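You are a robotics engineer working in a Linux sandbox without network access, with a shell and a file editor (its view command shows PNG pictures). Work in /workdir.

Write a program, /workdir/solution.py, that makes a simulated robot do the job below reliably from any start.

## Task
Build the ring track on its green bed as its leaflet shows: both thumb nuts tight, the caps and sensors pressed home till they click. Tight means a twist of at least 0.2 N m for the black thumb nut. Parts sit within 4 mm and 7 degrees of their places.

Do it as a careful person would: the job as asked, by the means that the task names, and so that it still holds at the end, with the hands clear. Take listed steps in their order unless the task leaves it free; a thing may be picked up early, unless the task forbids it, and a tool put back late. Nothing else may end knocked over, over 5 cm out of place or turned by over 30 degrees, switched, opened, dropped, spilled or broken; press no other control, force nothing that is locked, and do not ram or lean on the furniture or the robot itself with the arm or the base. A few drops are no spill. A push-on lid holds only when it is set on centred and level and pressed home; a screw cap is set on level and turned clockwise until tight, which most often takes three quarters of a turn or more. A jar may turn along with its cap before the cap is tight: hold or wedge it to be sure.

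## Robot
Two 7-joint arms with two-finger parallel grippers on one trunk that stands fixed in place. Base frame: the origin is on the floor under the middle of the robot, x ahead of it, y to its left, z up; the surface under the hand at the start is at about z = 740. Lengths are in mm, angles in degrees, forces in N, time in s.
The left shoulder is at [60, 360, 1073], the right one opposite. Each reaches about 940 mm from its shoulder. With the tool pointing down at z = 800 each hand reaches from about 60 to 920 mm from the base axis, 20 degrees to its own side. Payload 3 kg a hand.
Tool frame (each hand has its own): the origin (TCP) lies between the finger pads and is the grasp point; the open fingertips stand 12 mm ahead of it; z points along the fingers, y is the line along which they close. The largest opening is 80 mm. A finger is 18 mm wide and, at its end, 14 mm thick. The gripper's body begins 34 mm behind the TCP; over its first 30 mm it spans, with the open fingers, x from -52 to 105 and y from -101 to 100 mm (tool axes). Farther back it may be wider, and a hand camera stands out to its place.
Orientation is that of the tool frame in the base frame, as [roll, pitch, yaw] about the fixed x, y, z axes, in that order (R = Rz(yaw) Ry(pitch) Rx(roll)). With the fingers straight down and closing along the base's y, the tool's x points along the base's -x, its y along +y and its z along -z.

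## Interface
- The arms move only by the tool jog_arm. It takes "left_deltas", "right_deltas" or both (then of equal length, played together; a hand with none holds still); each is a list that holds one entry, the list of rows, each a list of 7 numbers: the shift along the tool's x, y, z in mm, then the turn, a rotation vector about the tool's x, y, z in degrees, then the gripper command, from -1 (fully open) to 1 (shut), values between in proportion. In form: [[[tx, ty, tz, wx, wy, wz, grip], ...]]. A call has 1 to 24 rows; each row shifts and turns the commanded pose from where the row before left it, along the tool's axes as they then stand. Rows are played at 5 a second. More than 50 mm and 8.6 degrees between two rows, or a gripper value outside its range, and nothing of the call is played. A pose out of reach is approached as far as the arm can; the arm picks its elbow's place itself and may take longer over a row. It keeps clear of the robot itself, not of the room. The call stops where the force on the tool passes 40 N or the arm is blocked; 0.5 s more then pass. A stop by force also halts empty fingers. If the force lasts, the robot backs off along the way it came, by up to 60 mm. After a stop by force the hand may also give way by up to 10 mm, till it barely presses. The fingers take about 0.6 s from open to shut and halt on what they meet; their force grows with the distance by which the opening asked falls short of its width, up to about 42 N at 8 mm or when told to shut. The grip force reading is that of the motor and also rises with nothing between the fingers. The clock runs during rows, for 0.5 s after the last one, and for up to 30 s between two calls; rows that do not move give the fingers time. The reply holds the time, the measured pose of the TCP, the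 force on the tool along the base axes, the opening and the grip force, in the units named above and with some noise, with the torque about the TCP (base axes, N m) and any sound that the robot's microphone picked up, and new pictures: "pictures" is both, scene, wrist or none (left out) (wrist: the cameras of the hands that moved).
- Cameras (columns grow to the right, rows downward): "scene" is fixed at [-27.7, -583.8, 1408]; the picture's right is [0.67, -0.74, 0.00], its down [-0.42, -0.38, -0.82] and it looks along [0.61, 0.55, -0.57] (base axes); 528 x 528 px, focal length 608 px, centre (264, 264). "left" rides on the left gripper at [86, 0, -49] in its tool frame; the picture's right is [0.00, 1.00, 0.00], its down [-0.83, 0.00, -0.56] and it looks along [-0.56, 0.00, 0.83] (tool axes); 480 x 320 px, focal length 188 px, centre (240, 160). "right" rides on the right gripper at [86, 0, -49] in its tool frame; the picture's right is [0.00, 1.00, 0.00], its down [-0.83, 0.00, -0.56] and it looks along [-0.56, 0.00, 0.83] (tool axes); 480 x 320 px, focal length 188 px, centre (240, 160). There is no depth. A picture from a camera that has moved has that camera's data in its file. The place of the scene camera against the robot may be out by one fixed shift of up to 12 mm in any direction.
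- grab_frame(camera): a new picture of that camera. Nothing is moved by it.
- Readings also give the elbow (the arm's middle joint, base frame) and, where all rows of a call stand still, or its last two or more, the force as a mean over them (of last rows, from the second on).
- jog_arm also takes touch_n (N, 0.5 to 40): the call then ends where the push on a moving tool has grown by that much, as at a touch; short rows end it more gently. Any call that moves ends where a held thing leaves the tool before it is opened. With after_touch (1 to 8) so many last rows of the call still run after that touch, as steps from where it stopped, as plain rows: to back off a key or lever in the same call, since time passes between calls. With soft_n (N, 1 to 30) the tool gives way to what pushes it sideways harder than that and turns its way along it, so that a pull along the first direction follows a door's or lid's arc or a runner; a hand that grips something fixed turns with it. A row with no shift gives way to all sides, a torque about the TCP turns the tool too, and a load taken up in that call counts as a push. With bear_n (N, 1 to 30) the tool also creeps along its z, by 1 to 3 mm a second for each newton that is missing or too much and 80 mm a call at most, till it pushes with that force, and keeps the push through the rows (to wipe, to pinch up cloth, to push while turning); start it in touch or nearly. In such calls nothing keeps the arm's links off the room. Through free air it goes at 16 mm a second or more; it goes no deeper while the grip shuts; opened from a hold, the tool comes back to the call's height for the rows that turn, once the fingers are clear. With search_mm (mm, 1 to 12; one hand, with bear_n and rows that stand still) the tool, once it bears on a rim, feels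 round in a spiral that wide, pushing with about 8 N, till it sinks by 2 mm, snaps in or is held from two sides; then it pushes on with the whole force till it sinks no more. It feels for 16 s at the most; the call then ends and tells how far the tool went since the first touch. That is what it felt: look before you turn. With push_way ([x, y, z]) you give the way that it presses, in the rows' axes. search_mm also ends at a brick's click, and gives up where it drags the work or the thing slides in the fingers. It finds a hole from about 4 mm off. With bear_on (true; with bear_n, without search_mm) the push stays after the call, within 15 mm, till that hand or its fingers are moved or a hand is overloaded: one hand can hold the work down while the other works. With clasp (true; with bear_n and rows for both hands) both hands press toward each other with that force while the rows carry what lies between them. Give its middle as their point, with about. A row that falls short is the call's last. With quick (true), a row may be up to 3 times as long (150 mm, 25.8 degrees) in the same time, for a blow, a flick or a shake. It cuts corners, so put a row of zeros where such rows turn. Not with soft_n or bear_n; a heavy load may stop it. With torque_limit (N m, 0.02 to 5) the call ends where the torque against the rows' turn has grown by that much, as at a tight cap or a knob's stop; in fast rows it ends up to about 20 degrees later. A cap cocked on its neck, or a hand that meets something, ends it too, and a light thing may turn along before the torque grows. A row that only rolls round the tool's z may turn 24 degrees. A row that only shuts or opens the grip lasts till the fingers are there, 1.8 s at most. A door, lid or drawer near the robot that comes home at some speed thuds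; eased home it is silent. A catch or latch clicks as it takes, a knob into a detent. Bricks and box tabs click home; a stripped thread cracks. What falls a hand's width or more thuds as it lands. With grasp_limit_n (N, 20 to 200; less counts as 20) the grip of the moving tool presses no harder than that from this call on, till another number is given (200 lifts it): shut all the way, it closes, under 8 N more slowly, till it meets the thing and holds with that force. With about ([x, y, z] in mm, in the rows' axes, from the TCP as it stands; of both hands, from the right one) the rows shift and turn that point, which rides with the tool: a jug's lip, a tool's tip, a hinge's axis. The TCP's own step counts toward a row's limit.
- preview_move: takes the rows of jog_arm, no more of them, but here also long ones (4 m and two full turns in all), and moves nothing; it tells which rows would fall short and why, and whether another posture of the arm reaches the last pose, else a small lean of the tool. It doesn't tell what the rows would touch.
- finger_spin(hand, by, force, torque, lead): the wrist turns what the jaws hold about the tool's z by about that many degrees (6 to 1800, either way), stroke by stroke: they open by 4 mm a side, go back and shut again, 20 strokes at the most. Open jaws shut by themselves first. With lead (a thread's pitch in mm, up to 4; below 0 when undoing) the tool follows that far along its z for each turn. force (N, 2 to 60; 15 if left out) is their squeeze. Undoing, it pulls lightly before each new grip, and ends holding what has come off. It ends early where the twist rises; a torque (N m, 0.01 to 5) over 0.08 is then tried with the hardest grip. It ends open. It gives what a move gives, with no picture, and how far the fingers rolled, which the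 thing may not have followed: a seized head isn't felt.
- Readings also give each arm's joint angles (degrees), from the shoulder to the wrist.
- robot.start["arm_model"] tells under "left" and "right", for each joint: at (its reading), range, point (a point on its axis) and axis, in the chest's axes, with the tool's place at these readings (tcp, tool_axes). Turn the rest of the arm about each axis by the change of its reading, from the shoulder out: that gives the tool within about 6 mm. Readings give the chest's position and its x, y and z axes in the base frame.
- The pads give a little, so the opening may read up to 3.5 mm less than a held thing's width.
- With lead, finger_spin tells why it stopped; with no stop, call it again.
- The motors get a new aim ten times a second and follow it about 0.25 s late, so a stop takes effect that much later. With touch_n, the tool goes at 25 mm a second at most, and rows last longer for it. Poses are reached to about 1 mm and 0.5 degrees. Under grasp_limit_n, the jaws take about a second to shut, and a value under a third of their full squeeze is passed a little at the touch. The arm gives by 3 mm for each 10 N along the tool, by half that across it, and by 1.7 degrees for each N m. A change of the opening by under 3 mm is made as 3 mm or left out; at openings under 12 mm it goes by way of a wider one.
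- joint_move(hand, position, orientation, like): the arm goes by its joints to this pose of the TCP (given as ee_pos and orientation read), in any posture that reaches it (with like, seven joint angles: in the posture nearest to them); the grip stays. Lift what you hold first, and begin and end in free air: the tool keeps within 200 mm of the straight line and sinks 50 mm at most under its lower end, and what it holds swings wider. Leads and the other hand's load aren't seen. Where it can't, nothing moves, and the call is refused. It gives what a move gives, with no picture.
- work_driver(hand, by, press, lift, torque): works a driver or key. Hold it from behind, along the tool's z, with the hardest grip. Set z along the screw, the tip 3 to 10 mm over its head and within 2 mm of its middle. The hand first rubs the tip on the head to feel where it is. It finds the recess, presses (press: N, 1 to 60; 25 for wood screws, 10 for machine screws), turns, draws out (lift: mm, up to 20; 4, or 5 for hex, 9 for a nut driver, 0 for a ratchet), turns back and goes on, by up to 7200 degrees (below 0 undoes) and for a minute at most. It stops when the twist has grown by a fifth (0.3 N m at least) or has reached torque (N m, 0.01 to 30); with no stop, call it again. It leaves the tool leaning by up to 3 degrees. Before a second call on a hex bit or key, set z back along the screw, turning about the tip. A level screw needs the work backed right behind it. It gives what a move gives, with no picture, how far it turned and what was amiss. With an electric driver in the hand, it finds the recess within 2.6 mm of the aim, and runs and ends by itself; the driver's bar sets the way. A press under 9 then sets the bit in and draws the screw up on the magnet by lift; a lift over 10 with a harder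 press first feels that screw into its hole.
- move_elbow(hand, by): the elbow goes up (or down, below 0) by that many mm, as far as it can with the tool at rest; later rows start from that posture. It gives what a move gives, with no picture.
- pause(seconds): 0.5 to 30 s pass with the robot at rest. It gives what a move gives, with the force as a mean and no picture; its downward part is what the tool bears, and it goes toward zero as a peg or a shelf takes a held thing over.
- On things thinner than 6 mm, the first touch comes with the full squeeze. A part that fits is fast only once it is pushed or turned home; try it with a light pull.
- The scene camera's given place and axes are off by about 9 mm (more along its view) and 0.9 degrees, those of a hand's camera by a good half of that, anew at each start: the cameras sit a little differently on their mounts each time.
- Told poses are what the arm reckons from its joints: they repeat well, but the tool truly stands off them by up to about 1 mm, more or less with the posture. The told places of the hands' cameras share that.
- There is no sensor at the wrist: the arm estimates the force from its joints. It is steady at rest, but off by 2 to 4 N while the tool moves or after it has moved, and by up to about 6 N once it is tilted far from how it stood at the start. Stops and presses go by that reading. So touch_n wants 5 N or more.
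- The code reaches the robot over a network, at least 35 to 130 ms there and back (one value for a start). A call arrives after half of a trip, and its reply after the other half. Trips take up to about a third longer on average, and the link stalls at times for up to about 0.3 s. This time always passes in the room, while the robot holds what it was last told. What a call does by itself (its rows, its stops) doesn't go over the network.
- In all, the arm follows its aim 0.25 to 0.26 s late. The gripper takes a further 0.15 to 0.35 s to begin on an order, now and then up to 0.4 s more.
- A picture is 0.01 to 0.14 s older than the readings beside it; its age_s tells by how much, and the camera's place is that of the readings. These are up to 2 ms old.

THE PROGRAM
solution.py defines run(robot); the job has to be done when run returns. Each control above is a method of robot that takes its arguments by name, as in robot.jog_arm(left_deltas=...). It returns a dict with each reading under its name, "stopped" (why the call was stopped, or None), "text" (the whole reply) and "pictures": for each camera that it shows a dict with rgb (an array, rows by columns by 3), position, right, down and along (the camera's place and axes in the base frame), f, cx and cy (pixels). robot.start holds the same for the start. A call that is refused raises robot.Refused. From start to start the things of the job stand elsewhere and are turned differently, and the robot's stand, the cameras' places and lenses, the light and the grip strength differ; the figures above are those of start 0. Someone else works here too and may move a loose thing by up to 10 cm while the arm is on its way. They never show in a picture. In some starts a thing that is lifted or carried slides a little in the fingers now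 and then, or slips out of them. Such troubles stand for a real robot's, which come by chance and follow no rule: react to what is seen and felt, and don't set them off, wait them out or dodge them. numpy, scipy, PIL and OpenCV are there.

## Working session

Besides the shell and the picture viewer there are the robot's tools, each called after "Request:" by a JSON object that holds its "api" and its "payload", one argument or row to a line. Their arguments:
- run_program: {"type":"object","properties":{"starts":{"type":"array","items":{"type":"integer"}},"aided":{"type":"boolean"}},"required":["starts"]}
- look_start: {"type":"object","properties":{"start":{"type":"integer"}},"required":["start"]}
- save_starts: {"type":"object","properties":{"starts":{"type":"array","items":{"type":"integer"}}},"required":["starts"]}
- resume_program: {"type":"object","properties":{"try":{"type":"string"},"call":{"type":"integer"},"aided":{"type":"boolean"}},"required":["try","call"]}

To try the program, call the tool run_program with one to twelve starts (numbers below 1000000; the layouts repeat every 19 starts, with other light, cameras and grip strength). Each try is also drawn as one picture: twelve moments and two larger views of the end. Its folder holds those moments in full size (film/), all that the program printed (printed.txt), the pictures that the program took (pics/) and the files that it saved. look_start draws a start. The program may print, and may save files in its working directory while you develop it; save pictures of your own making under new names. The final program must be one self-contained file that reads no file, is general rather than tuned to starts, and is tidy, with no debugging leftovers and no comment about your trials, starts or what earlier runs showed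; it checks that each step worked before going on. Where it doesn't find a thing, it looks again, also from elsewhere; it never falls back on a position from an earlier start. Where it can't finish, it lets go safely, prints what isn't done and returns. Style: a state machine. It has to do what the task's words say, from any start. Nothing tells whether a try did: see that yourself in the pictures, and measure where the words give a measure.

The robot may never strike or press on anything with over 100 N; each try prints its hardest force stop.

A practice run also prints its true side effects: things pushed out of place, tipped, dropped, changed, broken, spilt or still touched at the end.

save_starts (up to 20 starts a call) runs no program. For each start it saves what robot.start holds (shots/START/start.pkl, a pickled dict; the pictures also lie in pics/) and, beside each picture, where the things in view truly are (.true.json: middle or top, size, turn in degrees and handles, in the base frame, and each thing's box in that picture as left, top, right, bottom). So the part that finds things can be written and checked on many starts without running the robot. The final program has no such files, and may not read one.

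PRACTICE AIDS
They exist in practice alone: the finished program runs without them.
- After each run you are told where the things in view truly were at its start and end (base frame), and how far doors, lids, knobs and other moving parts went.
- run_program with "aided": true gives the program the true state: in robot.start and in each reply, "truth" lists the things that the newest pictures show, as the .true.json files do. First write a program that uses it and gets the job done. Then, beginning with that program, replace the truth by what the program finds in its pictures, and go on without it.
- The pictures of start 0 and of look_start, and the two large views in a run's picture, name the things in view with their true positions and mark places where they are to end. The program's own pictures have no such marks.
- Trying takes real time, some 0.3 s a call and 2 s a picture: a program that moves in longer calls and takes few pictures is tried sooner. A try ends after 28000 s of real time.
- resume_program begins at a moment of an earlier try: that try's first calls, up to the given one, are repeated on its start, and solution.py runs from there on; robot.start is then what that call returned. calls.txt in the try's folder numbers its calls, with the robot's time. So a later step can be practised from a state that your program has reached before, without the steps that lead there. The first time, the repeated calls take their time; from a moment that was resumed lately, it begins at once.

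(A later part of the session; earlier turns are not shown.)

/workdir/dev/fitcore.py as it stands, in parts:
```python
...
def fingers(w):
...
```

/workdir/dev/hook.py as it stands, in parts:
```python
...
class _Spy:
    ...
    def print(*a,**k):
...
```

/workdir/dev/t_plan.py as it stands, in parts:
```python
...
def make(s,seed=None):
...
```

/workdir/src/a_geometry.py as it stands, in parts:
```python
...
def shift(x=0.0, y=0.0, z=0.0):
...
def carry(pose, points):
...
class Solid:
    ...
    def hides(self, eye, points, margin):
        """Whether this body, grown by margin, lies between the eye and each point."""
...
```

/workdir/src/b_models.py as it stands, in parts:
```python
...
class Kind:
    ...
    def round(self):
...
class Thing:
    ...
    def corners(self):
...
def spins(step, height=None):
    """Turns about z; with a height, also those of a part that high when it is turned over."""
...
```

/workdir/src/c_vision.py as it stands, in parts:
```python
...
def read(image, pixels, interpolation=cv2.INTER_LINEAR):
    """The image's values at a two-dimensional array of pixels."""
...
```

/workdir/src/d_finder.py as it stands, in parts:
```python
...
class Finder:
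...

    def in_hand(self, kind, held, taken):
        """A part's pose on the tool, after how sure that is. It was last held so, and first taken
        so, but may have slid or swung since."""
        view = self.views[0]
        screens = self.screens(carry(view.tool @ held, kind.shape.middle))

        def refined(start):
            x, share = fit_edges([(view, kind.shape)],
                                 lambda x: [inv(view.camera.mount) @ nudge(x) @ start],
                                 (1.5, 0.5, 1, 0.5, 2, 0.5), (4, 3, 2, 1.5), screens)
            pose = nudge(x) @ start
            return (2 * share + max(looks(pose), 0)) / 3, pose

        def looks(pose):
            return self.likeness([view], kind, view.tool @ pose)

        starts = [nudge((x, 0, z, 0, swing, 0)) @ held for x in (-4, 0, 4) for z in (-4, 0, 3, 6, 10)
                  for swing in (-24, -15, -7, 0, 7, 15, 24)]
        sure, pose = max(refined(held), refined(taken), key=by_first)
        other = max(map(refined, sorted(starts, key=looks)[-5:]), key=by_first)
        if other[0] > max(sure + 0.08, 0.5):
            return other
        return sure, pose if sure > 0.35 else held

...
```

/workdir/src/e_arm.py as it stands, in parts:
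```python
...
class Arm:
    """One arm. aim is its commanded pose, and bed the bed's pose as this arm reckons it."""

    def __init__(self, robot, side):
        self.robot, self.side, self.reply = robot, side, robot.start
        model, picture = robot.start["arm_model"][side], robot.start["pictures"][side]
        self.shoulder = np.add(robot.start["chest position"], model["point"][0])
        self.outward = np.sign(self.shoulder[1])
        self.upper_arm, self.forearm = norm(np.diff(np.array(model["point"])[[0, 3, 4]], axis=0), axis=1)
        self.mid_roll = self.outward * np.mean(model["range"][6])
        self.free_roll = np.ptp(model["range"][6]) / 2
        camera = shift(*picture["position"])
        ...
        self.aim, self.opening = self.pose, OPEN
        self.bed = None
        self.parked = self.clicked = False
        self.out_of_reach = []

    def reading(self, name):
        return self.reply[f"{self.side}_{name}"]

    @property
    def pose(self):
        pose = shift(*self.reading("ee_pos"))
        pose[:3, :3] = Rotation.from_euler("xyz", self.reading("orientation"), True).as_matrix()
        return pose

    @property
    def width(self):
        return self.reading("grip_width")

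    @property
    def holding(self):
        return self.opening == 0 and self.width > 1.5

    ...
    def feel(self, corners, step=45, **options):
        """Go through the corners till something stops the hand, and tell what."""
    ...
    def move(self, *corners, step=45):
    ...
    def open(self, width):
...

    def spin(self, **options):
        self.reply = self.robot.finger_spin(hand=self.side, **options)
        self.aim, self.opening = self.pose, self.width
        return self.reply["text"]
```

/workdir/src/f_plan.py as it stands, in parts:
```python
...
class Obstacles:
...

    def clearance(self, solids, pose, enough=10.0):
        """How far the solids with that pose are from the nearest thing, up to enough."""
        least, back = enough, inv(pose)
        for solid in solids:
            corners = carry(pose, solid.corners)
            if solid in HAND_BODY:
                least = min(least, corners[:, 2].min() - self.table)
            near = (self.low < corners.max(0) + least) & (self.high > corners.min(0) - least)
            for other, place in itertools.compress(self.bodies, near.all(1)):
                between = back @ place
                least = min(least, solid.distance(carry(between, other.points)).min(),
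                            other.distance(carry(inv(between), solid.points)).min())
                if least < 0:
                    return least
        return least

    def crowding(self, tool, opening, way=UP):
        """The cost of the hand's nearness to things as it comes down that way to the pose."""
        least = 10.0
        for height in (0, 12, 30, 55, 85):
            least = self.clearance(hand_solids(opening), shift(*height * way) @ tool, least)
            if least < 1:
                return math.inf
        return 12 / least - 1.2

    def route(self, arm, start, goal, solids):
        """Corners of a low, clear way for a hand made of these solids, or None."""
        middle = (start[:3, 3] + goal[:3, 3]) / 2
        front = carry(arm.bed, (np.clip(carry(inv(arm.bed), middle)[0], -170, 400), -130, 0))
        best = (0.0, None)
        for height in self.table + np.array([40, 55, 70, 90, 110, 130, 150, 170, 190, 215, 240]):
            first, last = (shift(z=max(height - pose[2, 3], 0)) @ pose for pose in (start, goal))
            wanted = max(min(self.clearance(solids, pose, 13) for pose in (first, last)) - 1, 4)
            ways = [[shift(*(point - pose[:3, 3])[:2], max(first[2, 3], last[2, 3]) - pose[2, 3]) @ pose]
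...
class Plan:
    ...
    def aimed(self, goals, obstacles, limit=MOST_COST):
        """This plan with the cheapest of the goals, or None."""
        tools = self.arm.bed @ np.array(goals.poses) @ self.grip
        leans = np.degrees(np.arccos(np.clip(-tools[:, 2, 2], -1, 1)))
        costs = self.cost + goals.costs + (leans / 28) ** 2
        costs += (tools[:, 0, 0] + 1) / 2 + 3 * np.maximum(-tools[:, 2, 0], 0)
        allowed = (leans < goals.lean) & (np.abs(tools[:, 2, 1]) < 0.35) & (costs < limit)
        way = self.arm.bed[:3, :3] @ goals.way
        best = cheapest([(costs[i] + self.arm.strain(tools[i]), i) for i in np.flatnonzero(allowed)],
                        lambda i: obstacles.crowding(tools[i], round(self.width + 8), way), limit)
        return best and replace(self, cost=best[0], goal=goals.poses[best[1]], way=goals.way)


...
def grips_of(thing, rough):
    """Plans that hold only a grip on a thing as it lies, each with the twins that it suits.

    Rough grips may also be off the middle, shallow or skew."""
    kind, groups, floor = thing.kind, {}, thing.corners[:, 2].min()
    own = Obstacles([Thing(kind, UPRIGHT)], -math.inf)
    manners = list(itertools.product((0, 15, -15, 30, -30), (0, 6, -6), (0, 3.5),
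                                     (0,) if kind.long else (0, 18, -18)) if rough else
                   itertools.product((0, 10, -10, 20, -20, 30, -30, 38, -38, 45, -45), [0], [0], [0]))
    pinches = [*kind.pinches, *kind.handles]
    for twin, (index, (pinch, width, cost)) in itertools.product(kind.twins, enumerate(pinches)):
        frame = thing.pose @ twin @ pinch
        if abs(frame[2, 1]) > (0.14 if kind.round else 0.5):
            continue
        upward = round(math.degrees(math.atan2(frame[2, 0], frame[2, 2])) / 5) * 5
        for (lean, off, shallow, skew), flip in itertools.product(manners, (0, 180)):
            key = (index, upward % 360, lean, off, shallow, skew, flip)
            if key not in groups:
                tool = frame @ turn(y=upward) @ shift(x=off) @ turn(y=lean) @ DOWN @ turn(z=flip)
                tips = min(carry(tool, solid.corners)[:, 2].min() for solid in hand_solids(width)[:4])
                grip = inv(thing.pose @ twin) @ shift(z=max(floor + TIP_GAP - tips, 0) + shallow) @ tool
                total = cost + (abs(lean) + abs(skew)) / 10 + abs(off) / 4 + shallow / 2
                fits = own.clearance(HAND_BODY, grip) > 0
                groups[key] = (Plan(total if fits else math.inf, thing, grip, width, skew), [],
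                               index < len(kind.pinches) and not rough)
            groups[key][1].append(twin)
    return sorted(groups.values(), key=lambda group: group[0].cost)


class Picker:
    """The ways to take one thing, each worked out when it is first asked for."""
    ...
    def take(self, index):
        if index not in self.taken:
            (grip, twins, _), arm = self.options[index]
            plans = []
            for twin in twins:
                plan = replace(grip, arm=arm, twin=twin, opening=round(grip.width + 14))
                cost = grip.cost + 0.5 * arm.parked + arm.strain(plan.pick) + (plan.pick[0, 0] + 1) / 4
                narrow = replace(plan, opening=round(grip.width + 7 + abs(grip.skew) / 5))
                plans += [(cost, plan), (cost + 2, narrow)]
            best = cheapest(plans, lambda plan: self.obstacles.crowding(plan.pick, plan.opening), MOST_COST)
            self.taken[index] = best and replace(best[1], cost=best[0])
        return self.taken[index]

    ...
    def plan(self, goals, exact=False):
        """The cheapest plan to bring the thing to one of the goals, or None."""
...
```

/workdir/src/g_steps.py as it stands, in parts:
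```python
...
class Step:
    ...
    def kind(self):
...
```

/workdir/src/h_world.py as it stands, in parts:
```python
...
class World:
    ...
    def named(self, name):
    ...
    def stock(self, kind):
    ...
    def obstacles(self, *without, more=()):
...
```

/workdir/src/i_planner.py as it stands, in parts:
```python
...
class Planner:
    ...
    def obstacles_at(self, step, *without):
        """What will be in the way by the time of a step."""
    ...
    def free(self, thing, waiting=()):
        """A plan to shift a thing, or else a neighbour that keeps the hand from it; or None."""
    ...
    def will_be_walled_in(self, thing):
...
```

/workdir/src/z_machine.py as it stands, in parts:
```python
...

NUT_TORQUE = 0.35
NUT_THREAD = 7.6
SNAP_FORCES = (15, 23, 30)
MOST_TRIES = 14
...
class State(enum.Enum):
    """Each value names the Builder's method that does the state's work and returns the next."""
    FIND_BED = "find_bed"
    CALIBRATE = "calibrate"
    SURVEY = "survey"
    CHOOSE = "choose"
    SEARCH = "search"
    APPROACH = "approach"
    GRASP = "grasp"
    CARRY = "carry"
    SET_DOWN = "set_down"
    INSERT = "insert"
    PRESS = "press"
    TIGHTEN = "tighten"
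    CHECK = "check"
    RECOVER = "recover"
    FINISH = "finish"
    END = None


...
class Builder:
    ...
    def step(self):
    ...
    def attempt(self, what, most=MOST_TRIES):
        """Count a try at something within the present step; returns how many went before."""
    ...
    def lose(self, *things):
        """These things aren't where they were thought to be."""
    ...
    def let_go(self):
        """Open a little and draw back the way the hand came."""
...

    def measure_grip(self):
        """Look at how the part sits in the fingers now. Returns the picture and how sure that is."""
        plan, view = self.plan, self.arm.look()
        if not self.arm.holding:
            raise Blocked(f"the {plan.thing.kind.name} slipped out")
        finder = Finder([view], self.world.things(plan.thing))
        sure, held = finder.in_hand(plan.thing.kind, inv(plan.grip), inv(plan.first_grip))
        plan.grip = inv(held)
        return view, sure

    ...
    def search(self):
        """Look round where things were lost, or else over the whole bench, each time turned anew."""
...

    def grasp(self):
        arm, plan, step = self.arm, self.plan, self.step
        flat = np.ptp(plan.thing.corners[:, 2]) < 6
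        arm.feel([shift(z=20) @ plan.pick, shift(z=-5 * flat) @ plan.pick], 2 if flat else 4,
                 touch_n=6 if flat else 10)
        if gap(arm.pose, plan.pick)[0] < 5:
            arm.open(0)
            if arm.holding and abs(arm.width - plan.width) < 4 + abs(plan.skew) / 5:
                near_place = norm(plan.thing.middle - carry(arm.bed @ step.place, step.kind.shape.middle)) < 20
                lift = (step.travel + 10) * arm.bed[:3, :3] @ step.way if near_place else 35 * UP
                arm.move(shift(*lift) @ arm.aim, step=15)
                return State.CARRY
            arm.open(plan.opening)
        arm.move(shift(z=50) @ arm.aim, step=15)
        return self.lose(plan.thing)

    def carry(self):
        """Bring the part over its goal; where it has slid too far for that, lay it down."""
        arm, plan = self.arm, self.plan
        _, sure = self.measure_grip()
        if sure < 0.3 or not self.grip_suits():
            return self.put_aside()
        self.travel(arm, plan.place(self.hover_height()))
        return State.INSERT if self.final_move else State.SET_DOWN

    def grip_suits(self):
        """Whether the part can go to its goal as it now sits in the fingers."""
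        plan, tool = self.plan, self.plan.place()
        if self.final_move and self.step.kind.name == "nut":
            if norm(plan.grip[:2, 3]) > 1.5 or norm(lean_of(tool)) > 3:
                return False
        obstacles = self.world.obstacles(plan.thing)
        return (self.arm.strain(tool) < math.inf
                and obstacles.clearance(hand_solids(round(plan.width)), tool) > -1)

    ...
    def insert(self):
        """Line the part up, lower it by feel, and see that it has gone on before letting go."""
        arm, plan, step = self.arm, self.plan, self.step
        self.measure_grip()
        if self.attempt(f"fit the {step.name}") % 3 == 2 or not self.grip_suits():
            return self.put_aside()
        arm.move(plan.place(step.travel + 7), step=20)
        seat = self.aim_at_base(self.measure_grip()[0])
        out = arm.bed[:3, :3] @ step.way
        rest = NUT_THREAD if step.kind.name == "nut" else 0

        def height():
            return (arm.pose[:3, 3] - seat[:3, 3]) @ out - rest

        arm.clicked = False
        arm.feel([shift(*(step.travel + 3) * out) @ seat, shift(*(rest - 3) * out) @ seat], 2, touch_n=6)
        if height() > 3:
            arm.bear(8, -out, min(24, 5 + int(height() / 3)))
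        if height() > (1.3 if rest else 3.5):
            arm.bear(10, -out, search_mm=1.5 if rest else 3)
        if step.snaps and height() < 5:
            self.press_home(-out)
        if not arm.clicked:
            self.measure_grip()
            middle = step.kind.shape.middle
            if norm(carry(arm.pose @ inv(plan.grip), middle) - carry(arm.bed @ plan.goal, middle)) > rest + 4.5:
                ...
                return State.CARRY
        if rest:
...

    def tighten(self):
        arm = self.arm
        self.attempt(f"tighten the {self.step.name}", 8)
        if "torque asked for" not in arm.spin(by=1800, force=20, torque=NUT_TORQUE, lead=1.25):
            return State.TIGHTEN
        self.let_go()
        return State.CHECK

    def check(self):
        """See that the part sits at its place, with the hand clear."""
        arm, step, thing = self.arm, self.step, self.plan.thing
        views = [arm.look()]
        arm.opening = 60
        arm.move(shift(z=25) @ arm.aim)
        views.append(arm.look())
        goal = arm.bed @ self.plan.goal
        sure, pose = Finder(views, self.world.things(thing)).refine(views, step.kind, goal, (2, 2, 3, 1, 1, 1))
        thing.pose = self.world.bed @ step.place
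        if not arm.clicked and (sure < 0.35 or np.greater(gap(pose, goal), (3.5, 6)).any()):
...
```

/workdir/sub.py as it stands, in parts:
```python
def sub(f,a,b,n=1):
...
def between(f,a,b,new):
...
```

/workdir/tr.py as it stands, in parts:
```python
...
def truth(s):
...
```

```bash
cd /workdir && python - <<'E'
from sub import *
sub('e','''    def spin(self, **options):
        self.reply = self.robot.finger_spin(hand=self.side, **options)
        self.aim, self.opening = self.pose, self.width
        return self.reply["text"]
''','''    def spin(self, **options):
        """Spin what is between the fingers, and tell why that ended early, if it did."""
        self.reply = self.robot.finger_spin(hand=self.side, **options)
        stop = self.reply["stopped"] or ""
        self.aim, self.opening = self.pose, 0 if "still held" in stop else self.width
        return stop
''')
sub('d','''    def in_hand(self, kind, held, taken):
        """A part's pose on the tool, after how sure that is. It was last held so, and first taken
        so, but may have slid or swung since."""''','''    def in_hand(self, kind, held, taken, doubt):
        """A part's pose on the tool, after how sure that is. It was last held so, and first taken
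        so; that it has slid or swung since has to be surer by doubt."""''')
sub('d','max(sure + 0.08, 0.5)','max(sure + doubt, 0.5)')
sub('z','def measure_grip(self):','def measure_grip(self, doubt=0.08):')
sub('z','inv(plan.first_grip))','inv(plan.first_grip), doubt)')
sub('z','''        if not arm.clicked:
            self.measure_grip()
            middle''','''        if not arm.clicked:
            self.measure_grip(0.25 if abs(height()) < 3 else 0.08)
            middle''')
sub('f','''        return 12 / least - 1.2
''','''        return 12 / least - 1.2

    def blindness(self, tool, mount):
        """The cost of what stands between the hand's camera and the space before its fingers."""
        eye = carry(tool, mount[:3, 3])
        points = 0.35 * eye + 0.65 * carry(tool, [(0, -8, 8), (0, 8, 8), (0, 0, 22)])
        hidden = [solid.hides(carry(inv(pose), eye), carry(inv(pose), points), 0)
                  for solid, pose in self.near(np.vstack([eye, points]), 0)]
        return 1.5 * np.any(hidden, 0).sum()
''')
sub('f','''            near = (self.low < corners.max(0) + least) & (self.high > corners.min(0) - least)
            for other, place in itertools.compress(self.bodies, near.all(1)):
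''','''            for other, place in self.near(corners, least):
''')
sub('f','''    def clearance(self, solids, pose, enough=10.0):''','''    def near(self, points, distance):
        near = (self.low < points.max(0) + distance) & (self.high > points.min(0) - distance)
        return itertools.compress(self.bodies, near.all(1))

    def clearance(self, solids, pose, enough=10.0):''')
sub('f','''                        lambda i: obstacles.crowding(tools[i], round(self.width + 8), way), limit)''','''                        lambda i: (obstacles.crowding(tools[i], round(self.width + 8), way)
                                   + obstacles.blindness(tools[i], self.arm.camera.mount)), limit)''')
sub('z','''NUT_TORQUE = 0.35
NUT_THREAD = 7.6
''','''NUT_TORQUES = (0.33, 0.33, 0.33, 0.33, 0.28, 0.25)
NUT_THREAD = 7.6
NUT_PITCH = 1.25
''')
sub('z','''    GRASP = "grasp"
''','''    GRASP = "grasp"
    LOOSEN = "loosen"
''')
between('z','''    def tighten(self):''','''    def check(self):''','''    def tighten(self):
        """Run the nut down its thread till the twist asked for is reached."""
        arm, top = self.arm, self.arm.pose[2, 3]
        for torque in NUT_TORQUES:
            stop = arm.spin(by=1800, force=40, torque=torque, lead=NUT_PITCH)
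            self.felt_home = "torque asked for" in stop and top - arm.pose[2, 3] > NUT_THREAD / 3
            if self.felt_home:
                break
        self.let_go()
        return State.CHECK

    def loosen(self):
        """Take a nut that didn't go home off its stud again."""
        self.attempt(f"undo the {self.step.name}", 10)
        self.arm.spin(by=-1800, force=40, torque=1, lead=-NUT_PITCH)
        return self.lift() if self.arm.holding else State.LOOSEN

''')
E
cat sub.py; grep -n "clicked" src/*.py
```

```text
def sub(f,a,b,n=1):
    f=f if '/' in f else __import__('glob').glob(f'/workdir/src/{f}_*.py')[0]
    s=open(f).read(); assert a in s,(f,a); open(f,'w').write(s.replace(a,b) if n==0 else s.replace(a,b,n))
def between(f,a,b,new):
    f=f if '/' in f else __import__('glob').glob(f'/workdir/src/{f}_*.py')[0]
    s=open(f).read(); i=s.index(a); j=s.index(b,i+1) if b else len(s); open(f,'w').write(s[:i]+new+s[j:])
src/e_arm.py:40:        self.parked = self.clicked = False
src/e_arm.py:113:        self.clicked |= bool(re.search("heard:.*(snap|click)", self.reply["text"]))
src/z_machine.py:354:        arm.clicked = False
src/z_machine.py:362:        if not arm.clicked:
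src/z_machine.py:375:            if not self.arm.clicked:
src/z_machine.py:422:        if not arm.clicked and (sure < 0.35 or np.greater(gap(pose, goal), (3.5, 6)).any()):
src/z_machine.py:424:        if step.snaps and not arm.clicked:
src/z_machine.py:431:            each.clicked, each.out_of_reach = False, []
```

```bash
cd /workdir && sed -i 's/\.clicked/.felt_home/g; s/self\.felt_home = "torque/arm.felt_home = "torque/; s/            if self\.felt_home:/            if arm.felt_home:/' src/z_machine.py src/e_arm.py && python - <<'E'
from sub import *
sub('e','''    """One arm. aim is its commanded pose, and bed the bed's pose as this arm reckons it."""''','''    """One arm. aim is its commanded pose, and bed the bed's pose as this arm reckons it.

    felt_home tells that its part has clicked in or drawn tight."""''')
sub('z','''    LOOSEN = "loosen"
''','''    LOOSEN = "loosen"
    LIFT = "lift"
''')
sub('z','return self.lift() if self.arm.holding','return State.LIFT if self.arm.holding')
between('z','''    def grasp(self):''','''    def carry(self):''','''    def grasp(self):
        arm, plan = self.arm, self.plan
        flat = np.ptp(plan.thing.corners[:, 2]) < 6
        arm.feel([shift(z=20) @ plan.pick, shift(z=-5 * flat) @ plan.pick], 2 if flat else 4,
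                 touch_n=6 if flat else 10)
        if gap(arm.pose, plan.pick)[0] < 5:
            arm.open(0)
            if arm.holding and abs(arm.width - plan.width) < 4 + abs(plan.skew) / 5:
                on_stud = self.final_move and self.step.threaded and norm(self.off_place()[:2]) < 4
                return State.LOOSEN if on_stud else State.LIFT
            arm.open(plan.opening)
        arm.move(shift(z=50) @ arm.aim, step=15)
        return self.lose(plan.thing)

    def off_place(self):
        """Where the thing lies from the step's place."""
        step = self.step
        return self.plan.thing.middle - carry(self.arm.bed @ step.place, step.kind.shape.middle)

    def lift(self):
        """Lift the part; one that is part way on is drawn off the way it goes on."""
        arm, step, by = self.arm, self.step, 35 * UP
        if norm(self.off_place()) < 20:
            by = (step.travel + 10) * arm.bed[:3, :3] @ step.way
        arm.move(shift(*by) @ arm.aim, step=15)
        return State.CARRY

''')
sub('z','''if self.final_move and self.step.kind.name == "nut":''','''if self.final_move and self.step.threaded:''')
sub('z','''NUT_THREAD if step.kind.name == "nut" else 0''','''NUT_THREAD if step.threaded else 0''')
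sub('z','''        if not arm.felt_home and (sure < 0.35 or np.greater(gap(pose, goal), (3.5, 6)).any()):
            return self.lose(thing)
        if step.snaps and not arm.felt_home:
            return State.PRESS
''','''        if not arm.felt_home:
            if step.threaded or sure < 0.35 or np.greater(gap(pose, goal), (3.5, 6)).any():
                return self.lose(thing)
            if step.snaps:
                return State.PRESS
''')
sub('g','''    @property
    def goals(self):''','''    @property
    def threaded(self):
        return self.kind.name == "nut"

    @property
    def goals(self):''')
E
./bd; python dev/lint.py; (python dev/t_plan.py 0 1 2 3 4 5 6 7 8 9 > /tmp/a.txt & python dev/t_plan.py 10 11 12 13 14 15 16 17 18 > /tmp/b.txt; wait); cat /tmp/a.txt /tmp/b.txt
```

```text
2157 lines
lines>110: [853, 1541, 1951, 2006]
0  22s room:sensor[-49, 64]t90 c13 L0/0 15s | prep:carrier[-75, 113]t0 c6 L0/0 1s
1  47s room:carrier[-140, 21]t0 c4 L0/0 12s | room:sensor[-105, -44]t90 c19 L15/15 27s
2  8s 
3  14s prep:nut[132, 114]t0 c7 L10/10 1s | prep:sensor[-61, 98]t90 c11 L10/10 5s
4  23s room:nut[52, 75]t0 c4 L0/0 2s | room:nut[142, 46]t0 c8 L0/0 1s | prep:sensor[5, -133]t90 c9 L0/0 7s | prep:sensor[-4, 79]t90 c12 L0/0 6s
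5  24s room:sensor[149, 123]t90 c16 L30/30 8s | prep:sensor[201, 120]t90 c13 L0/0 8s
6  15s prep:sensor[-68, -85]t90 c12 L10/10 7s
7  8s 
8  9s prep:carrier[-24, 100]t0 c6 L0/0 2s
9  15s room:stop[116, -60]t0 c6 L15/15 4s | prep:sensor[-92, 116]t90 c16 L10/10 5s
10  8s 
11  15s prep:nut[132, -50]t0 c7 L20/20 1s | place:sensor[379, 5]t90 c21 L30/60 0s | prep:sensor[153, 139]t90 c11 L10/10 6s
12  9s prep:nut[137, 76]t0 c10 L10/10 1s
13  22s room:stop[90, 70]t0 c4 L0/0 2s | prep:sensor[-148, 92]t90 c10 L0/0 5s | prep:sensor[228, 132]t90 c14 L10/5 6s
14  41s room:cap[-19, 75]t0 c18 L30/30 14s | prep:nut[343, 31]t0 c4 L0/0 1s | prep:stop[223, 62]t0 c5 L0/0 2s | prep:sensor[-136, 96]t90 c15 L10/18 11s | STUCK right sensor [88, 141]t90 h130 8s
15  7s 
16  14s prep:cap[235, 170]t0 c7 L20/20 1s | prep:sensor[155, 122]t90 c14 L20/20 6s
17  9s prep:nut[-80, 107]t0 c5 L10/10 2s
18  16s room:sensor[-132, 30]t90 c13 L0/0 8s | place:sensor[315, -132]t90 c22 L30/60 0s
```

```bash
cd /workdir && cat > /tmp/d.py <<'E'
__name__='x'
exec(open('/workdir/dev/t_plan.py').read())
w,arms,steps,drop,rng=make(14); P=Planner(w,arms,steps)
uv=lambda p:carry(inv(w.bed),p).round()
print([(t.kind.name,uv(t.middle).tolist()) for t in w.loose], uv(w.named('leaflet').pose[:3,3]))
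print([ (t['name'],t['centre']) for t in truth(14) if 'sensor' in t['name'] or 'leafl' in t['name']])
th=min(w.stock(KINDS['sensor']),key=lambda t:norm(uv(t.middle)[:2]-(88,141)))
for rough in (0,1):
  for nm,ob in (('now',w.obstacles(th)),('bare',w.obstacles(*w.loose)),('later',P.obstacles_at(steps[-1],*w.loose))):
    pk=Picker(th,arms,ob,rough); ps=[p for p in (pk.take(i) for i in range(len(pk.options))) if p]
    print(rough,nm,len(pk.options),len(ps),sorted(round(p.cost) for p in ps)[:5])
print(P.will_be_walled_in(th), P.free(th))
E
python /tmp/d.py
```

```text
[('weight', [1.0, -127.0, 9.0]), ('weight', [121.0, -111.0, 9.0]), ('nut', [343.0, 31.0, 9.0]), ('nut', [288.0, 50.0, 9.0]), ('rail', [-317.0, -17.0, 4.0]), ('stop', [223.0, 62.0, 7.0]), ('spring', [176.0, -70.0, 40.0]), ('spring', [180.0, -22.0, 40.0]), ('coil', [307.0, -143.0, 20.0]), ('chute', [-251.0, -86.0, 10.0]), ('sensor', [88.0, 141.0, 8.0]), ('sensor', [-136.0, 96.0, 8.0]), ('carrier', [-98.0, -127.0, 27.0]), ('cap', [-19.0, 75.0, 6.0]), ('cap', [342.0, -40.0, 6.0])] [ -0. 160.   0.]
[('ring sensor', [885.0, -98.0, 748.0]), ('ring sensor', [840.0, 126.0, 748.0])]
0 now 1320 0 []
0 bare 1320 0 []
0 later 1320 0 []
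1 now 10800 0 []
1 bare 10800 0 []
1 later 10800 0 []
True None
```

```bash
cd /workdir && python - <<'E'
from sub import *
sub('f','(0, 18, -18)) if rough','(0, 18, -18, 38, -38)) if rough')
sub('f','''            plans = []
            for twin in twins:
                plan = replace(grip, arm=arm, twin=twin, opening=round(grip.width + 14))''','''            plans, span = [], grip.width + abs(grip.skew) / 3
            for twin in twins:
                plan = replace(grip, arm=arm, twin=twin, opening=round(span + 14))''')
sub('f','''                narrow = replace(plan, opening=round(grip.width + 7 + abs(grip.skew) / 5))
                plans += [(cost, plan), (cost + 2, narrow)]''','''                plans += [(cost, plan), (cost + 2, replace(plan, opening=round(span + 6.5)))]''')
E
python dev/t_plan.py 14 & python dev/t_plan.py 1; wait; ./bd
```

```text
14  42s room:cap[-19, 75]t0 c18 L30/30 14s | prep:nut[343, 31]t0 c4 L0/0 1s | prep:stop[223, 62]t0 c5 L0/0 1s | prep:sensor[-136, 96]t90 c15 L10/18 12s | STUCK right sensor [88, 141]t90 h130 10s
1  42s room:carrier[-140, 21]t0 c4 L0/0 13s | room:sensor[-105, -44]t90 c14 L0/0 24s
2156 lines
```

Request:
{"api": "run_program", "payload": {
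  "starts": [109,114,96,101],
  "aided": true
}}

```text
start 109: the program ran to its end; ended at 1234 s after 563 calls; force stops 0; side effects: none; picture: runs/022_start109/film.png
truly, at the start (base frame, mm): leaf spring middle [674.0, -186.0, 780.0], turned -90.0 degrees; leaf spring middle [722.0, -190.0, 780.0], turned -90.0 degrees; magnet coil middle [601.0, -317.0, 760.0], turned 91.0 degrees; balance weight middle [617.0, -11.0, 749.0], turned 140.0 degrees; balance weight middle [633.0, -131.0, 749.0], turned -119.0 degrees; track carrier middle [617.0, 88.0, 768.0], turned 38.0 degrees; ring chute middle [658.0, 241.0, 750.0], turned 2.0 degrees; cover rail middle [727.0, 307.0, 744.0], turned -1.0 degrees; end stop middle [806.0, -233.0, 747.0], turned 9.0 degrees; weight cap middle [819.0, 9.0, 746.0], turned -41.0 degrees; weight cap middle [704.0, -352.0, 746.0], turned 96.0 degrees; black thumb nut middle [775.0, -353.0, 749.0], turned 100.0 degrees; black thumb nut middle [794.0, -298.0, 749.0], turned 35.0 degrees; ring sensor middle [885.0, -98.0, 748.0], turned 40.0 degrees; ring sensor middle [840.0, 126.0, 748.0], turned -89.0 degrees; bending roller middle [609.0, -427.0, 747.0], turned -90.0 degrees
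truly, at the end (base frame, mm): leaf spring middle [744.0, -63.0, 797.0], turned -90.0 degrees; leaf spring middle [744.0, 43.0, 797.0], turned -90.0 degrees; magnet coil middle [744.0, -10.0, 780.0], turned -180.0 degrees; balance weight middle [744.0, -104.0, 769.0], turned 84.0 degrees; balance weight middle [744.0, 84.0, 769.0], turned -165.0 degrees; track carrier middle [744.0, -18.0, 843.0], turned -90.0 degrees; ring chute middle [745.0, -21.0, 854.0], turned -90.0 degrees; cover rail middle [744.0, -11.0, 858.0], turned -90.0 degrees; end stop middle [746.0, -118.0, 860.0], turned -90.0 degrees; weight cap middle [744.0, 84.0, 786.0], turned -8.0 degrees; weight cap middle [744.0, -104.0, 786.0], turned 151.0 degrees; black thumb nut middle [754.0, -54.0, 871.0], turned 114.0 degrees; black thumb nut middle [754.0, 18.0, 871.0], turned 53.0 degrees; ring sensor middle [737.0, -90.0, 871.0], turned -109.0 degrees; ring sensor middle [736.0, 67.0, 871.0], turned -125.0 degrees; ring track leaflet middle [1006.0, -10.0, 873.0], turned -90.0 degrees
The ring track is built.

start 114: the program ran to its end; ended at 2087 s after 868 calls; force stops 0; side effects: none; picture: runs/022_start114/film.png
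truly, at the start (base frame, mm): leaf spring middle [524.0, -186.0, 780.0], turned -90.0 degrees; leaf spring middle [572.0, -190.0, 780.0], turned -90.0 degrees; magnet coil middle [689.0, -99.0, 760.0], turned 20.0 degrees; balance weight middle [433.0, -54.0, 749.0], turned -80.0 degrees; balance weight middle [570.0, -248.0, 749.0], turned -41.0 degrees; track carrier middle [707.0, 65.0, 768.0], turned -91.0 degrees; ring chute middle [643.0, 246.0, 750.0], turned -2.0 degrees; cover rail middle [464.0, 234.0, 744.0], turned -72.0 degrees; end stop middle [500.0, -336.0, 747.0], turned -7.0 degrees; weight cap middle [648.0, -326.0, 746.0], turned 102.0 degrees; weight cap middle [696.0, -298.0, 746.0], turned -16.0 degrees; black thumb nut middle [491.0, -278.0, 749.0], turned 117.0 degrees; black thumb nut middle [571.0, -384.0, 749.0], turned -147.0 degrees; ring sensor middle [703.0, -363.0, 748.0], turned -128.0 degrees; ring sensor middle [658.0, 39.0, 748.0], turned -63.0 degrees; bending roller middle [459.0, -427.0, 747.0], turned -90.0 degrees
truly, at the end (base frame, mm): leaf spring middle [594.0, -63.0, 797.0], turned -90.0 degrees; leaf spring middle [594.0, 43.0, 797.0], turned -90.0 degrees; magnet coil middle [594.0, -10.0, 780.0], turned 90.0 degrees; balance weight middle [594.0, -104.0, 769.0], turned 0.0 degrees; balance weight middle [594.0, 84.0, 769.0], turned -12.0 degrees; track carrier middle [595.0, -18.0, 843.0], turned -90.0 degrees; ring chute middle [595.0, -21.0, 854.0], turned -90.0 degrees; cover rail middle [594.0, -11.0, 858.0], turned -90.0 degrees; end stop middle [596.0, -118.0, 860.0], turned 90.0 degrees; weight cap middle [594.0, 84.0, 786.0], turned 144.0 degrees; weight cap middle [594.0, -104.0, 786.0], turned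 41.0 degrees; black thumb nut middle [605.0, -54.0, 871.0], turned 164.0 degrees; black thumb nut middle [605.0, 18.0, 871.0], turned -2.0 degrees; ring sensor middle [586.0, -90.0, 871.0], turned -75.0 degrees; ring sensor middle [586.0, 67.0, 871.0], turned -168.0 degrees; ring track leaflet middle [859.0, -13.0, 873.0], turned -91.0 degrees
carry: the right arm was stopped: stopped in row 12 (right hand): the held thing left the tool; the commanded 
carry: the left arm was stopped: stopped in row 3 (left hand): the held thing left the tool; the commanded pos
carry: the right arm was stopped: stopped in row 5 (right hand): the held thing left the tool; the commanded p
lift: the right arm was stopped: stopped in row 4 (right hand): the held thing left the tool; the commanded po
The ring track is built.

start 96: the program ran to its end; ended at 1044 s after 452 calls; force stops 0; side effects: none; picture: runs/022_start96/film.png
truly, at the start (base frame, mm): leaf spring middle [474.0, -86.0, 780.0], turned -90.0 degrees; leaf spring middle [522.0, -90.0, 780.0], turned -90.0 degrees; magnet coil middle [389.0, -122.0, 760.0], turned -140.0 degrees; balance weight middle [391.0, 33.0, 749.0], turned 88.0 degrees; balance weight middle [486.0, 94.0, 749.0], turned -127.0 degrees; track carrier middle [565.0, 230.0, 768.0], turned 170.0 degrees; ring chute middle [574.0, 332.0, 750.0], turned 2.0 degrees; cover rail middle [484.0, 398.0, 744.0], turned -179.0 degrees; end stop middle [585.0, -160.0, 747.0], turned 21.0 degrees; weight cap middle [520.0, -51.0, 746.0], turned -16.0 degrees; weight cap middle [487.0, -186.0, 746.0], turned -126.0 degrees; black thumb nut middle [466.0, -19.0, 749.0], turned 86.0 degrees; black thumb nut middle [638.0, 14.0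, 749.0], turned 49.0 degrees; ring sensor middle [592.0, -269.0, 748.0], turned -109.0 degrees; ring sensor middle [500.0, 195.0, 748.0], turned 176.0 degrees; ring track leaflet middle [806.0, 90.0, 873.0], turned -90.0 degrees
truly, at the end (base frame, mm): leaf spring middle [544.0, 37.0, 797.0], turned -90.0 degrees; leaf spring middle [544.0, 143.0, 797.0], turned -90.0 degrees; magnet coil middle [544.0, 90.0, 780.0], turned -90.0 degrees; balance weight middle [544.0, 184.0, 769.0], turned 119.0 degrees; balance weight middle [544.0, -4.0, 769.0], turned 7.0 degrees; track carrier middle [545.0, 82.0, 843.0], turned -90.0 degrees; ring chute middle [544.0, 79.0, 854.0], turned -90.0 degrees; cover rail middle [544.0, 89.0, 858.0], turned -90.0 degrees; end stop middle [543.0, -18.0, 860.0], turned 89.0 degrees; weight cap middle [544.0, -4.0, 786.0], turned -33.0 degrees; weight cap middle [544.0, 184.0, 786.0], turned -83.0 degrees; black thumb nut middle [555.0, 46.0, 871.0], turned 125.0 degrees; black thumb nut middle [554.0, 118.0, 871.0], turned -62.0 degrees; ring sensor middle [537.0, 167.0, 871.0], turned 165.0 degrees; ring sensor middle [536.0, 10.0, 871.0], turned 140.0 degrees; ring track leaflet middle [806.0, 90.0, 873.0], turned -90.0 degrees
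The ring track is built.

start 101: the program ran to its end; ended at 990 s after 417 calls; force stops 0; side effects: none; picture: runs/022_start101/film.png
truly, at the start (base frame, mm): leaf spring middle [474.0, -136.0, 780.0], turned -90.0 degrees; leaf spring middle [522.0, -140.0, 780.0], turned -90.0 degrees; magnet coil middle [393.0, -149.0, 760.0], turned 26.0 degrees; balance weight middle [384.0, -229.0, 749.0], turned 129.0 degrees; balance weight middle [622.0, -100.0, 749.0], turned 9.0 degrees; track carrier middle [435.0, 214.0, 768.0], turned -13.0 degrees; ring chute middle [545.0, 294.0, 750.0], turned -1.0 degrees; cover rail middle [574.0, 357.0, 744.0], turned 0.0 degrees; end stop middle [655.0, -222.0, 747.0], turned -70.0 degrees; weight cap middle [643.0, -23.0, 746.0], turned 142.0 degrees; weight cap middle [377.0, 104.0, 746.0], turned -108.0 degrees; black thumb nut middle [761.0, -225.0, 749.0], turned -80.0 degrees; black thumb nut middle [401.0, 33.0, 749.0], turned 73.0 degrees; ring sensor middle [459.0, 108.0, 748.0], turned -133.0 degrees; ring sensor middle [424.0, -69.0, 748.0], turned 47.0 degrees; ring track leaflet middle [790.0, 46.0, 873.0], turned -87.0 degrees
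truly, at the end (base frame, mm): leaf spring middle [544.0, -13.0, 797.0], turned -90.0 degrees; leaf spring middle [544.0, 93.0, 797.0], turned -90.0 degrees; magnet coil middle [544.0, 40.0, 780.0], turned 90.0 degrees; balance weight middle [544.0, 134.0, 769.0], turned -130.0 degrees; balance weight middle [544.0, -54.0, 769.0], turned -141.0 degrees; track carrier middle [544.0, 32.0, 843.0], turned -90.0 degrees; ring chute middle [544.0, 30.0, 854.0], turned -91.0 degrees; cover rail middle [544.0, 40.0, 858.0], turned -91.0 degrees; end stop middle [544.0, -67.0, 860.0], turned 90.0 degrees; weight cap middle [544.0, -54.0, 786.0], turned -173.0 degrees; weight cap middle [544.0, 134.0, 786.0], turned -88.0 degrees; black thumb nut middle [554.0, -4.0, 871.0], turned -139.0 degrees; black thumb nut middle [554.0, 68.0, 871.0], turned 91.0 degrees; ring sensor middle [536.0, -39.0, 871.0], turned -42.0 degrees; ring sensor middle [537.0, 118.0, 871.0], turned -134.0 degrees; ring track leaflet middle [790.0, 46.0, 873.0], turned -87.0 degrees
The ring track is built.
```

```bash
cd /workdir && cat > dev/brief.py <<'E'
# compact story of each try in a run: only what's unusual
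import sys,re,glob,numpy as np
sq=lambda s:re.sub(r'\[ +','[',re.sub(r' +',' ',s)).replace('. ',' ').replace('.]',']')
for d in sorted(glob.glob(f'/workdir/runs/{sys.argv[1]}*')):
    out=[];st='';last='';spins=[];seen={}
    for l in open(d+'/log.txt'):
        l=l.strip()
        if l.startswith('STATE'):
            st=l[6:]; k=st.rsplit(' call',1)[0]; seen[k]=seen.get(k,0)+1
            if st.startswith(('press','loosen')) or (st.startswith(('insert','calib','survey')) and seen[k]>1): out.append(st)
            if st.startswith('search') and not last.startswith(('set_down','recover')): out.append(f'{last.split()[0]}->{st}')
            last=st
        elif l.startswith('plan') and ('ASIDE' in l or 'UNREACH' in l): out.append(sq(l[5:].split(' leans')[0])+(' UNREACH' if 'UNREACH' in l else ''))
        elif l.startswith('found') and not st.startswith('survey'): out.append(sq(l.split(' clutter')[0]).replace(' missing []',''))
        elif l.startswith('found') and 'missing []' not in l: out.append('survey '+l[l.index('missing'):].split(' clutter')[0])
        elif l.startswith('INJECT'): out.append(sq(l))
        elif l.startswith('PRINT') and 'in place' not in l: out.append(('SLIP' if 'left the tool' in l else l[6:100])+' @'+st)
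        elif ' fin ' in l: spins.append(re.search(r'rolled: (-?\d+)',l)[1]+('!' if 'stopped' in l else ''))
    J=np.loadtxt(d+'/joints.txt')
    print(d.split('/')[-1],' | '.join(out),'| spins',*spins,'| J3 max',np.abs(J[:,10]).max().round(),'J7',np.abs(J[:,14]).max().round(),'\n')
E
python dev/brief.py 022; python dev/slides.py 022 | cut -c1-150
```

```text
022_start101 sensor [-68 -86 8] ASIDE to [-100 -123.5] right cost 15.4 | found sensor[-104 -141 8] tilt90 | The ring track is built. @finish None call 415 | spins 1020 900 216! 1010 900 241! | J3 max 116.0 J7 119.0 

022_start109 calibrate coil call 32 | sensor [-135 96 8] ASIDE to [84.3 -188.2] left cost 16.6 | found sensor[68 -182 8] tilt90 | cap [-19 76 6] ASIDE to [-170 10] left cost 21.0 | found cap[-170 11 6] tilt0 | sensor [89 141 8] ASIDE to [204.3 -151.8] right cost 21.3 | sensor [90 141 8] ASIDE to [204.3 -151.8] right cost 22.7 | found sensor[192 -163 8] tilt90 | approach->search carrier call 321 | found chute[-250 -85 10] tilt0 | nut [289 50 9] ASIDE to [-40 -160] right cost 5.3 | found nut[-40 -159 9] tilt0 | stop [224 63 7] ASIDE to [300 10] right cost 5.5 | found stop[300 11 7] tilt0 | The ring track is built. @finish None call 561 | spins 1090 890 142! 1000 900 234! | J3 max 143.0 J7 200.0 

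022_start114 sensor [-50 64 8] ASIDE to [-51.7 -125.7] right cost 16.7 | found sensor[-63 -140 8] tilt90 | SLIP @carry left weight call 152 | found weight[-27 -123 15] tilt90 | weight [-27 -123 15] ASIDE to [30 -167.7] right cost 22.7 | found weight[31 -173 9] tilt0 | carrier [-75 113 27] ASIDE to [40 -180] left cost 6.2 | found carrier[41 -180 27] tilt0 | check->search left nut call 397 | found nut[-26 10 130] tilt1 | insert left nut call 415 | insert left nut call 425 | found nut[241 -171 9] tilt0 | found nut[242 -169 9] tilt0 | found nut[241 -170 9] tilt0 | found nut[242 -170 9] tilt0 | found nut[242 -170 9] tilt0 | found nut[242 -170 9] tilt0 | found nut[241 -170 9] tilt0 | SLIP @carry left nut call 592 | found nut[221 -173 13] tilt90 | loosen left nut call 614 | loosen left nut call 615 | loosen left nut call 616 | insert left nut call 620 | nut [221 -173 13] ASIDE to [210 -182.3] left cost 27.2 UNREACH | nut [221 -173 13] ASIDE to [212.3 -180 ] right cost 27.8 | found nut[216 -179 9] tilt0 | SLIP @carry stop call 692 | found stop[263 -48 11] tilt90 | stop [263 -48 11] ASIDE to [101.5 -169.1] right cost 26.7 | found stop[101 -170 7] tilt0 | SLIP @lift left sensor call 759 | found sensor[-67 -141 8] tilt90 | insert left sensor call 793 | insert left sensor call 804 | found sensor[-18 -176 8] tilt90 | insert left sensor call 830 | The ring track is built. @finish None call 865 | spins 1010 900 234! 20! 2! 2! -880 -720 -720! 1140 900 87! 1140 900 111! | J3 max 119.0 J7 197.0 

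022_start96 carrier [-139 21 27] ASIDE to [-110 -150] left cost 4.2 | found carrier[-111 -149 27] tilt0 | sensor [-105 -44 8] ASIDE to [-25.7 -101.8] left cost 15.4 | found sensor[-44 -112 8] tilt90 | approach->search left spring call 122 | found sensor[-44 -113 8] tilt90 | The ring track is built. @finish None call 450 | spins 1010 900 237! 1020 900 222! | J3 max 125.0 J7 132.0 

start101 v73 cap | insert right cap call 195 | 0.41 [ 0.2 0. -0.1 0. -0.2 -0. ] true [-0. 0. 6.] tilt 0 err [ 0. -0. 1.]
start109 v52 sensor | carry coil call 140 | 0.72 [ 0. -0.1 2.5 0. -0.2 -0. ] true [ 9. -1. 16.] tilt 90 err [-2. 1. 1.]
start109 v160 nut | insert right nut call 456 | 0.44 [ 0.1 0. 0.1 -0. -0.2 0. ] true [-0. 1. 6.] tilt 0 err [ 0. -1. -1.]
start114 v26 sensor | set_down coil call 61 | 0.51 [-3.7 -0.4 3.5 0.1 15.1 -0. ] true [-0. 1. 8.] tilt 85 err [ 1. -1. 3.]
start114 v87 cap | insert left cap call 244 | 0.80 [-0.3 -0. 0.2 -0. 0.4 0. ] true [-3. 1. 8.] tilt 0 err [ 3. -1. 0.]
start114 v93 cap | insert right cap call 268 | 0.52 [ 0.3 -0. -0.2 -0. 0.4 -0. ] true [-2. 0. 7.] tilt 1 err [ 3. -1. 0.]
start114 v210 nut | set_down right nut call 646 | 0.83 [-0.1 0.1 0. -0. 0.5 -0. ] true [-2. -0. 7.] tilt 15 err [ 3. 0. -0.]
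start114 v250 sensor | carry left sensor call 779 | 0.75 [-4.6 0.1 5.9 -0. 6.8 0. ] true [-1. 1. 11.] tilt 90 err [-4. -1. 6.]
start114 v251 sensor | insert left sensor call 782 | 0.80 [-0. 0.1 0. -0. -0.3 0. ] true [-3. -0. 11.] tilt 7 err [-2. 0. 7.]
start114 v252 sensor | insert left sensor call 782 | 0.81 [-0.1 0. 0.1 0. -0.3 0. ] true [-3. -1. 11.] tilt 6 err [-3. 1. 7.]
start114 v253 sensor | insert left sensor call 782 | 0.68 [ -3.6 0.4 6.1 -0.1 -23.9 0. ] true [-3. -0. 8.] tilt 21 err [-13. 1. 12.]
start114 v254 sensor | carry left sensor call 791 | 0.59 [ 0.1 0.1 -0. -0. -1.3 -0. ] true [-2. -0. 8.] tilt 21 err [-14. 1. 12.]
start114 v255 sensor | insert left sensor call 793 | 0.62 [ 0.2 0. -0. -0. -0.3 -0. ] true [-2. -0. 8.] tilt 4 err [-14. 1. 11.]
start114 v256 sensor | insert left sensor call 793 | 0.63 [ 0.1 -0. -0.1 0. -0.1 -0. ] true [-2. 0. 8.] tilt 4 err [-14. 1. 11.]
start114 v257 sensor | insert left sensor call 793 | 0.68 [ 0.1 -0. 0. 0. 0.1 -0. ] true [-2. 0. 8.] tilt 5 err [-14. 1. 11.]
start114 v258 sensor | carry left sensor call 802 | 0.61 [ 0.1 -0. -0. -0. -0.3 -0. ] true [-2. 0. 8.] tilt 4 err [-14. 1. 12.]
start114 v259 sensor | insert left sensor call 804 | 0.62 [ 0. 0. 0. -0. -0.1 -0. ] true [-2. -0. 9.] tilt 5 err [-13. 1. 10.]
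start114 v260 sensor | set_down left sensor call 807 | 0.61 [-0. -0.2 -0.1 0.1 -1.2 0. ] true [-1. 1. 8.] tilt 85 err [-15. -1. 10.]
start114 v274 sensor | insert right sensor call 854 | 0.61 [-0.1 -0. -0. 0. 0.6 -0. ] true [-1. 0. 12.] tilt 1 err [ 3. -0. -1.]
start114 v275 sensor | insert right sensor call 854 | 0.62 [ 0.4 0. 0. -0. -1.1 0. ] true [-0. 0. 12.] tilt 1 err [ 3. -0. -1.]
_start96 v32 sensor | carry coil call 82 | 0.56 [ 3.7 0.1 2.7 -0. -0.2 -0. ] true [-0. 1. 5.] tilt 90 err [-4. -0. 4.]
_start96 v33 sensor | set_down coil call 84 | 0.57 [-0.1 0.1 -0.1 -0. -0.3 -0. ] true [0. 1. 5.] tilt 90 err [-4. -1. 4.]
_start96 v51 spring | carry left spring call 138 | 0.66 [ 0.5 0.1 0.2 -0.1 0.3 0.1] true [-2. -1. 26.] tilt 3 err [ 3. 1. -1.]
_start96 v53 spring | insert left spring call 140 | 0.65 [ 0.1 0. 0.1 0.1 0.3 -0. ] true [-3. -0. 26.] tilt 12 err [ 3. 0. -1.]
_start96 v54 spring | insert left spring call 140 | 0.64 [-0.3 -0. -0.1 0. 0.5 0.1] true [-2. 0. 26.] tilt 12 err [ 3. -0. -1.]
_start96 v91 cap | insert right cap call 255 | 0.30 [-0. -0. 0. 0. -0. -0.] true [0. 0. 9.] tilt 1 err [ 0. -0. -2.]
_start96 v92 cap | insert right cap call 255 | 0.36 [-0.3 -0. -0.3 -0. 0.4 -0. ] true [1. 0. 8.] tilt 1 err [-0. -0. -1.]
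```

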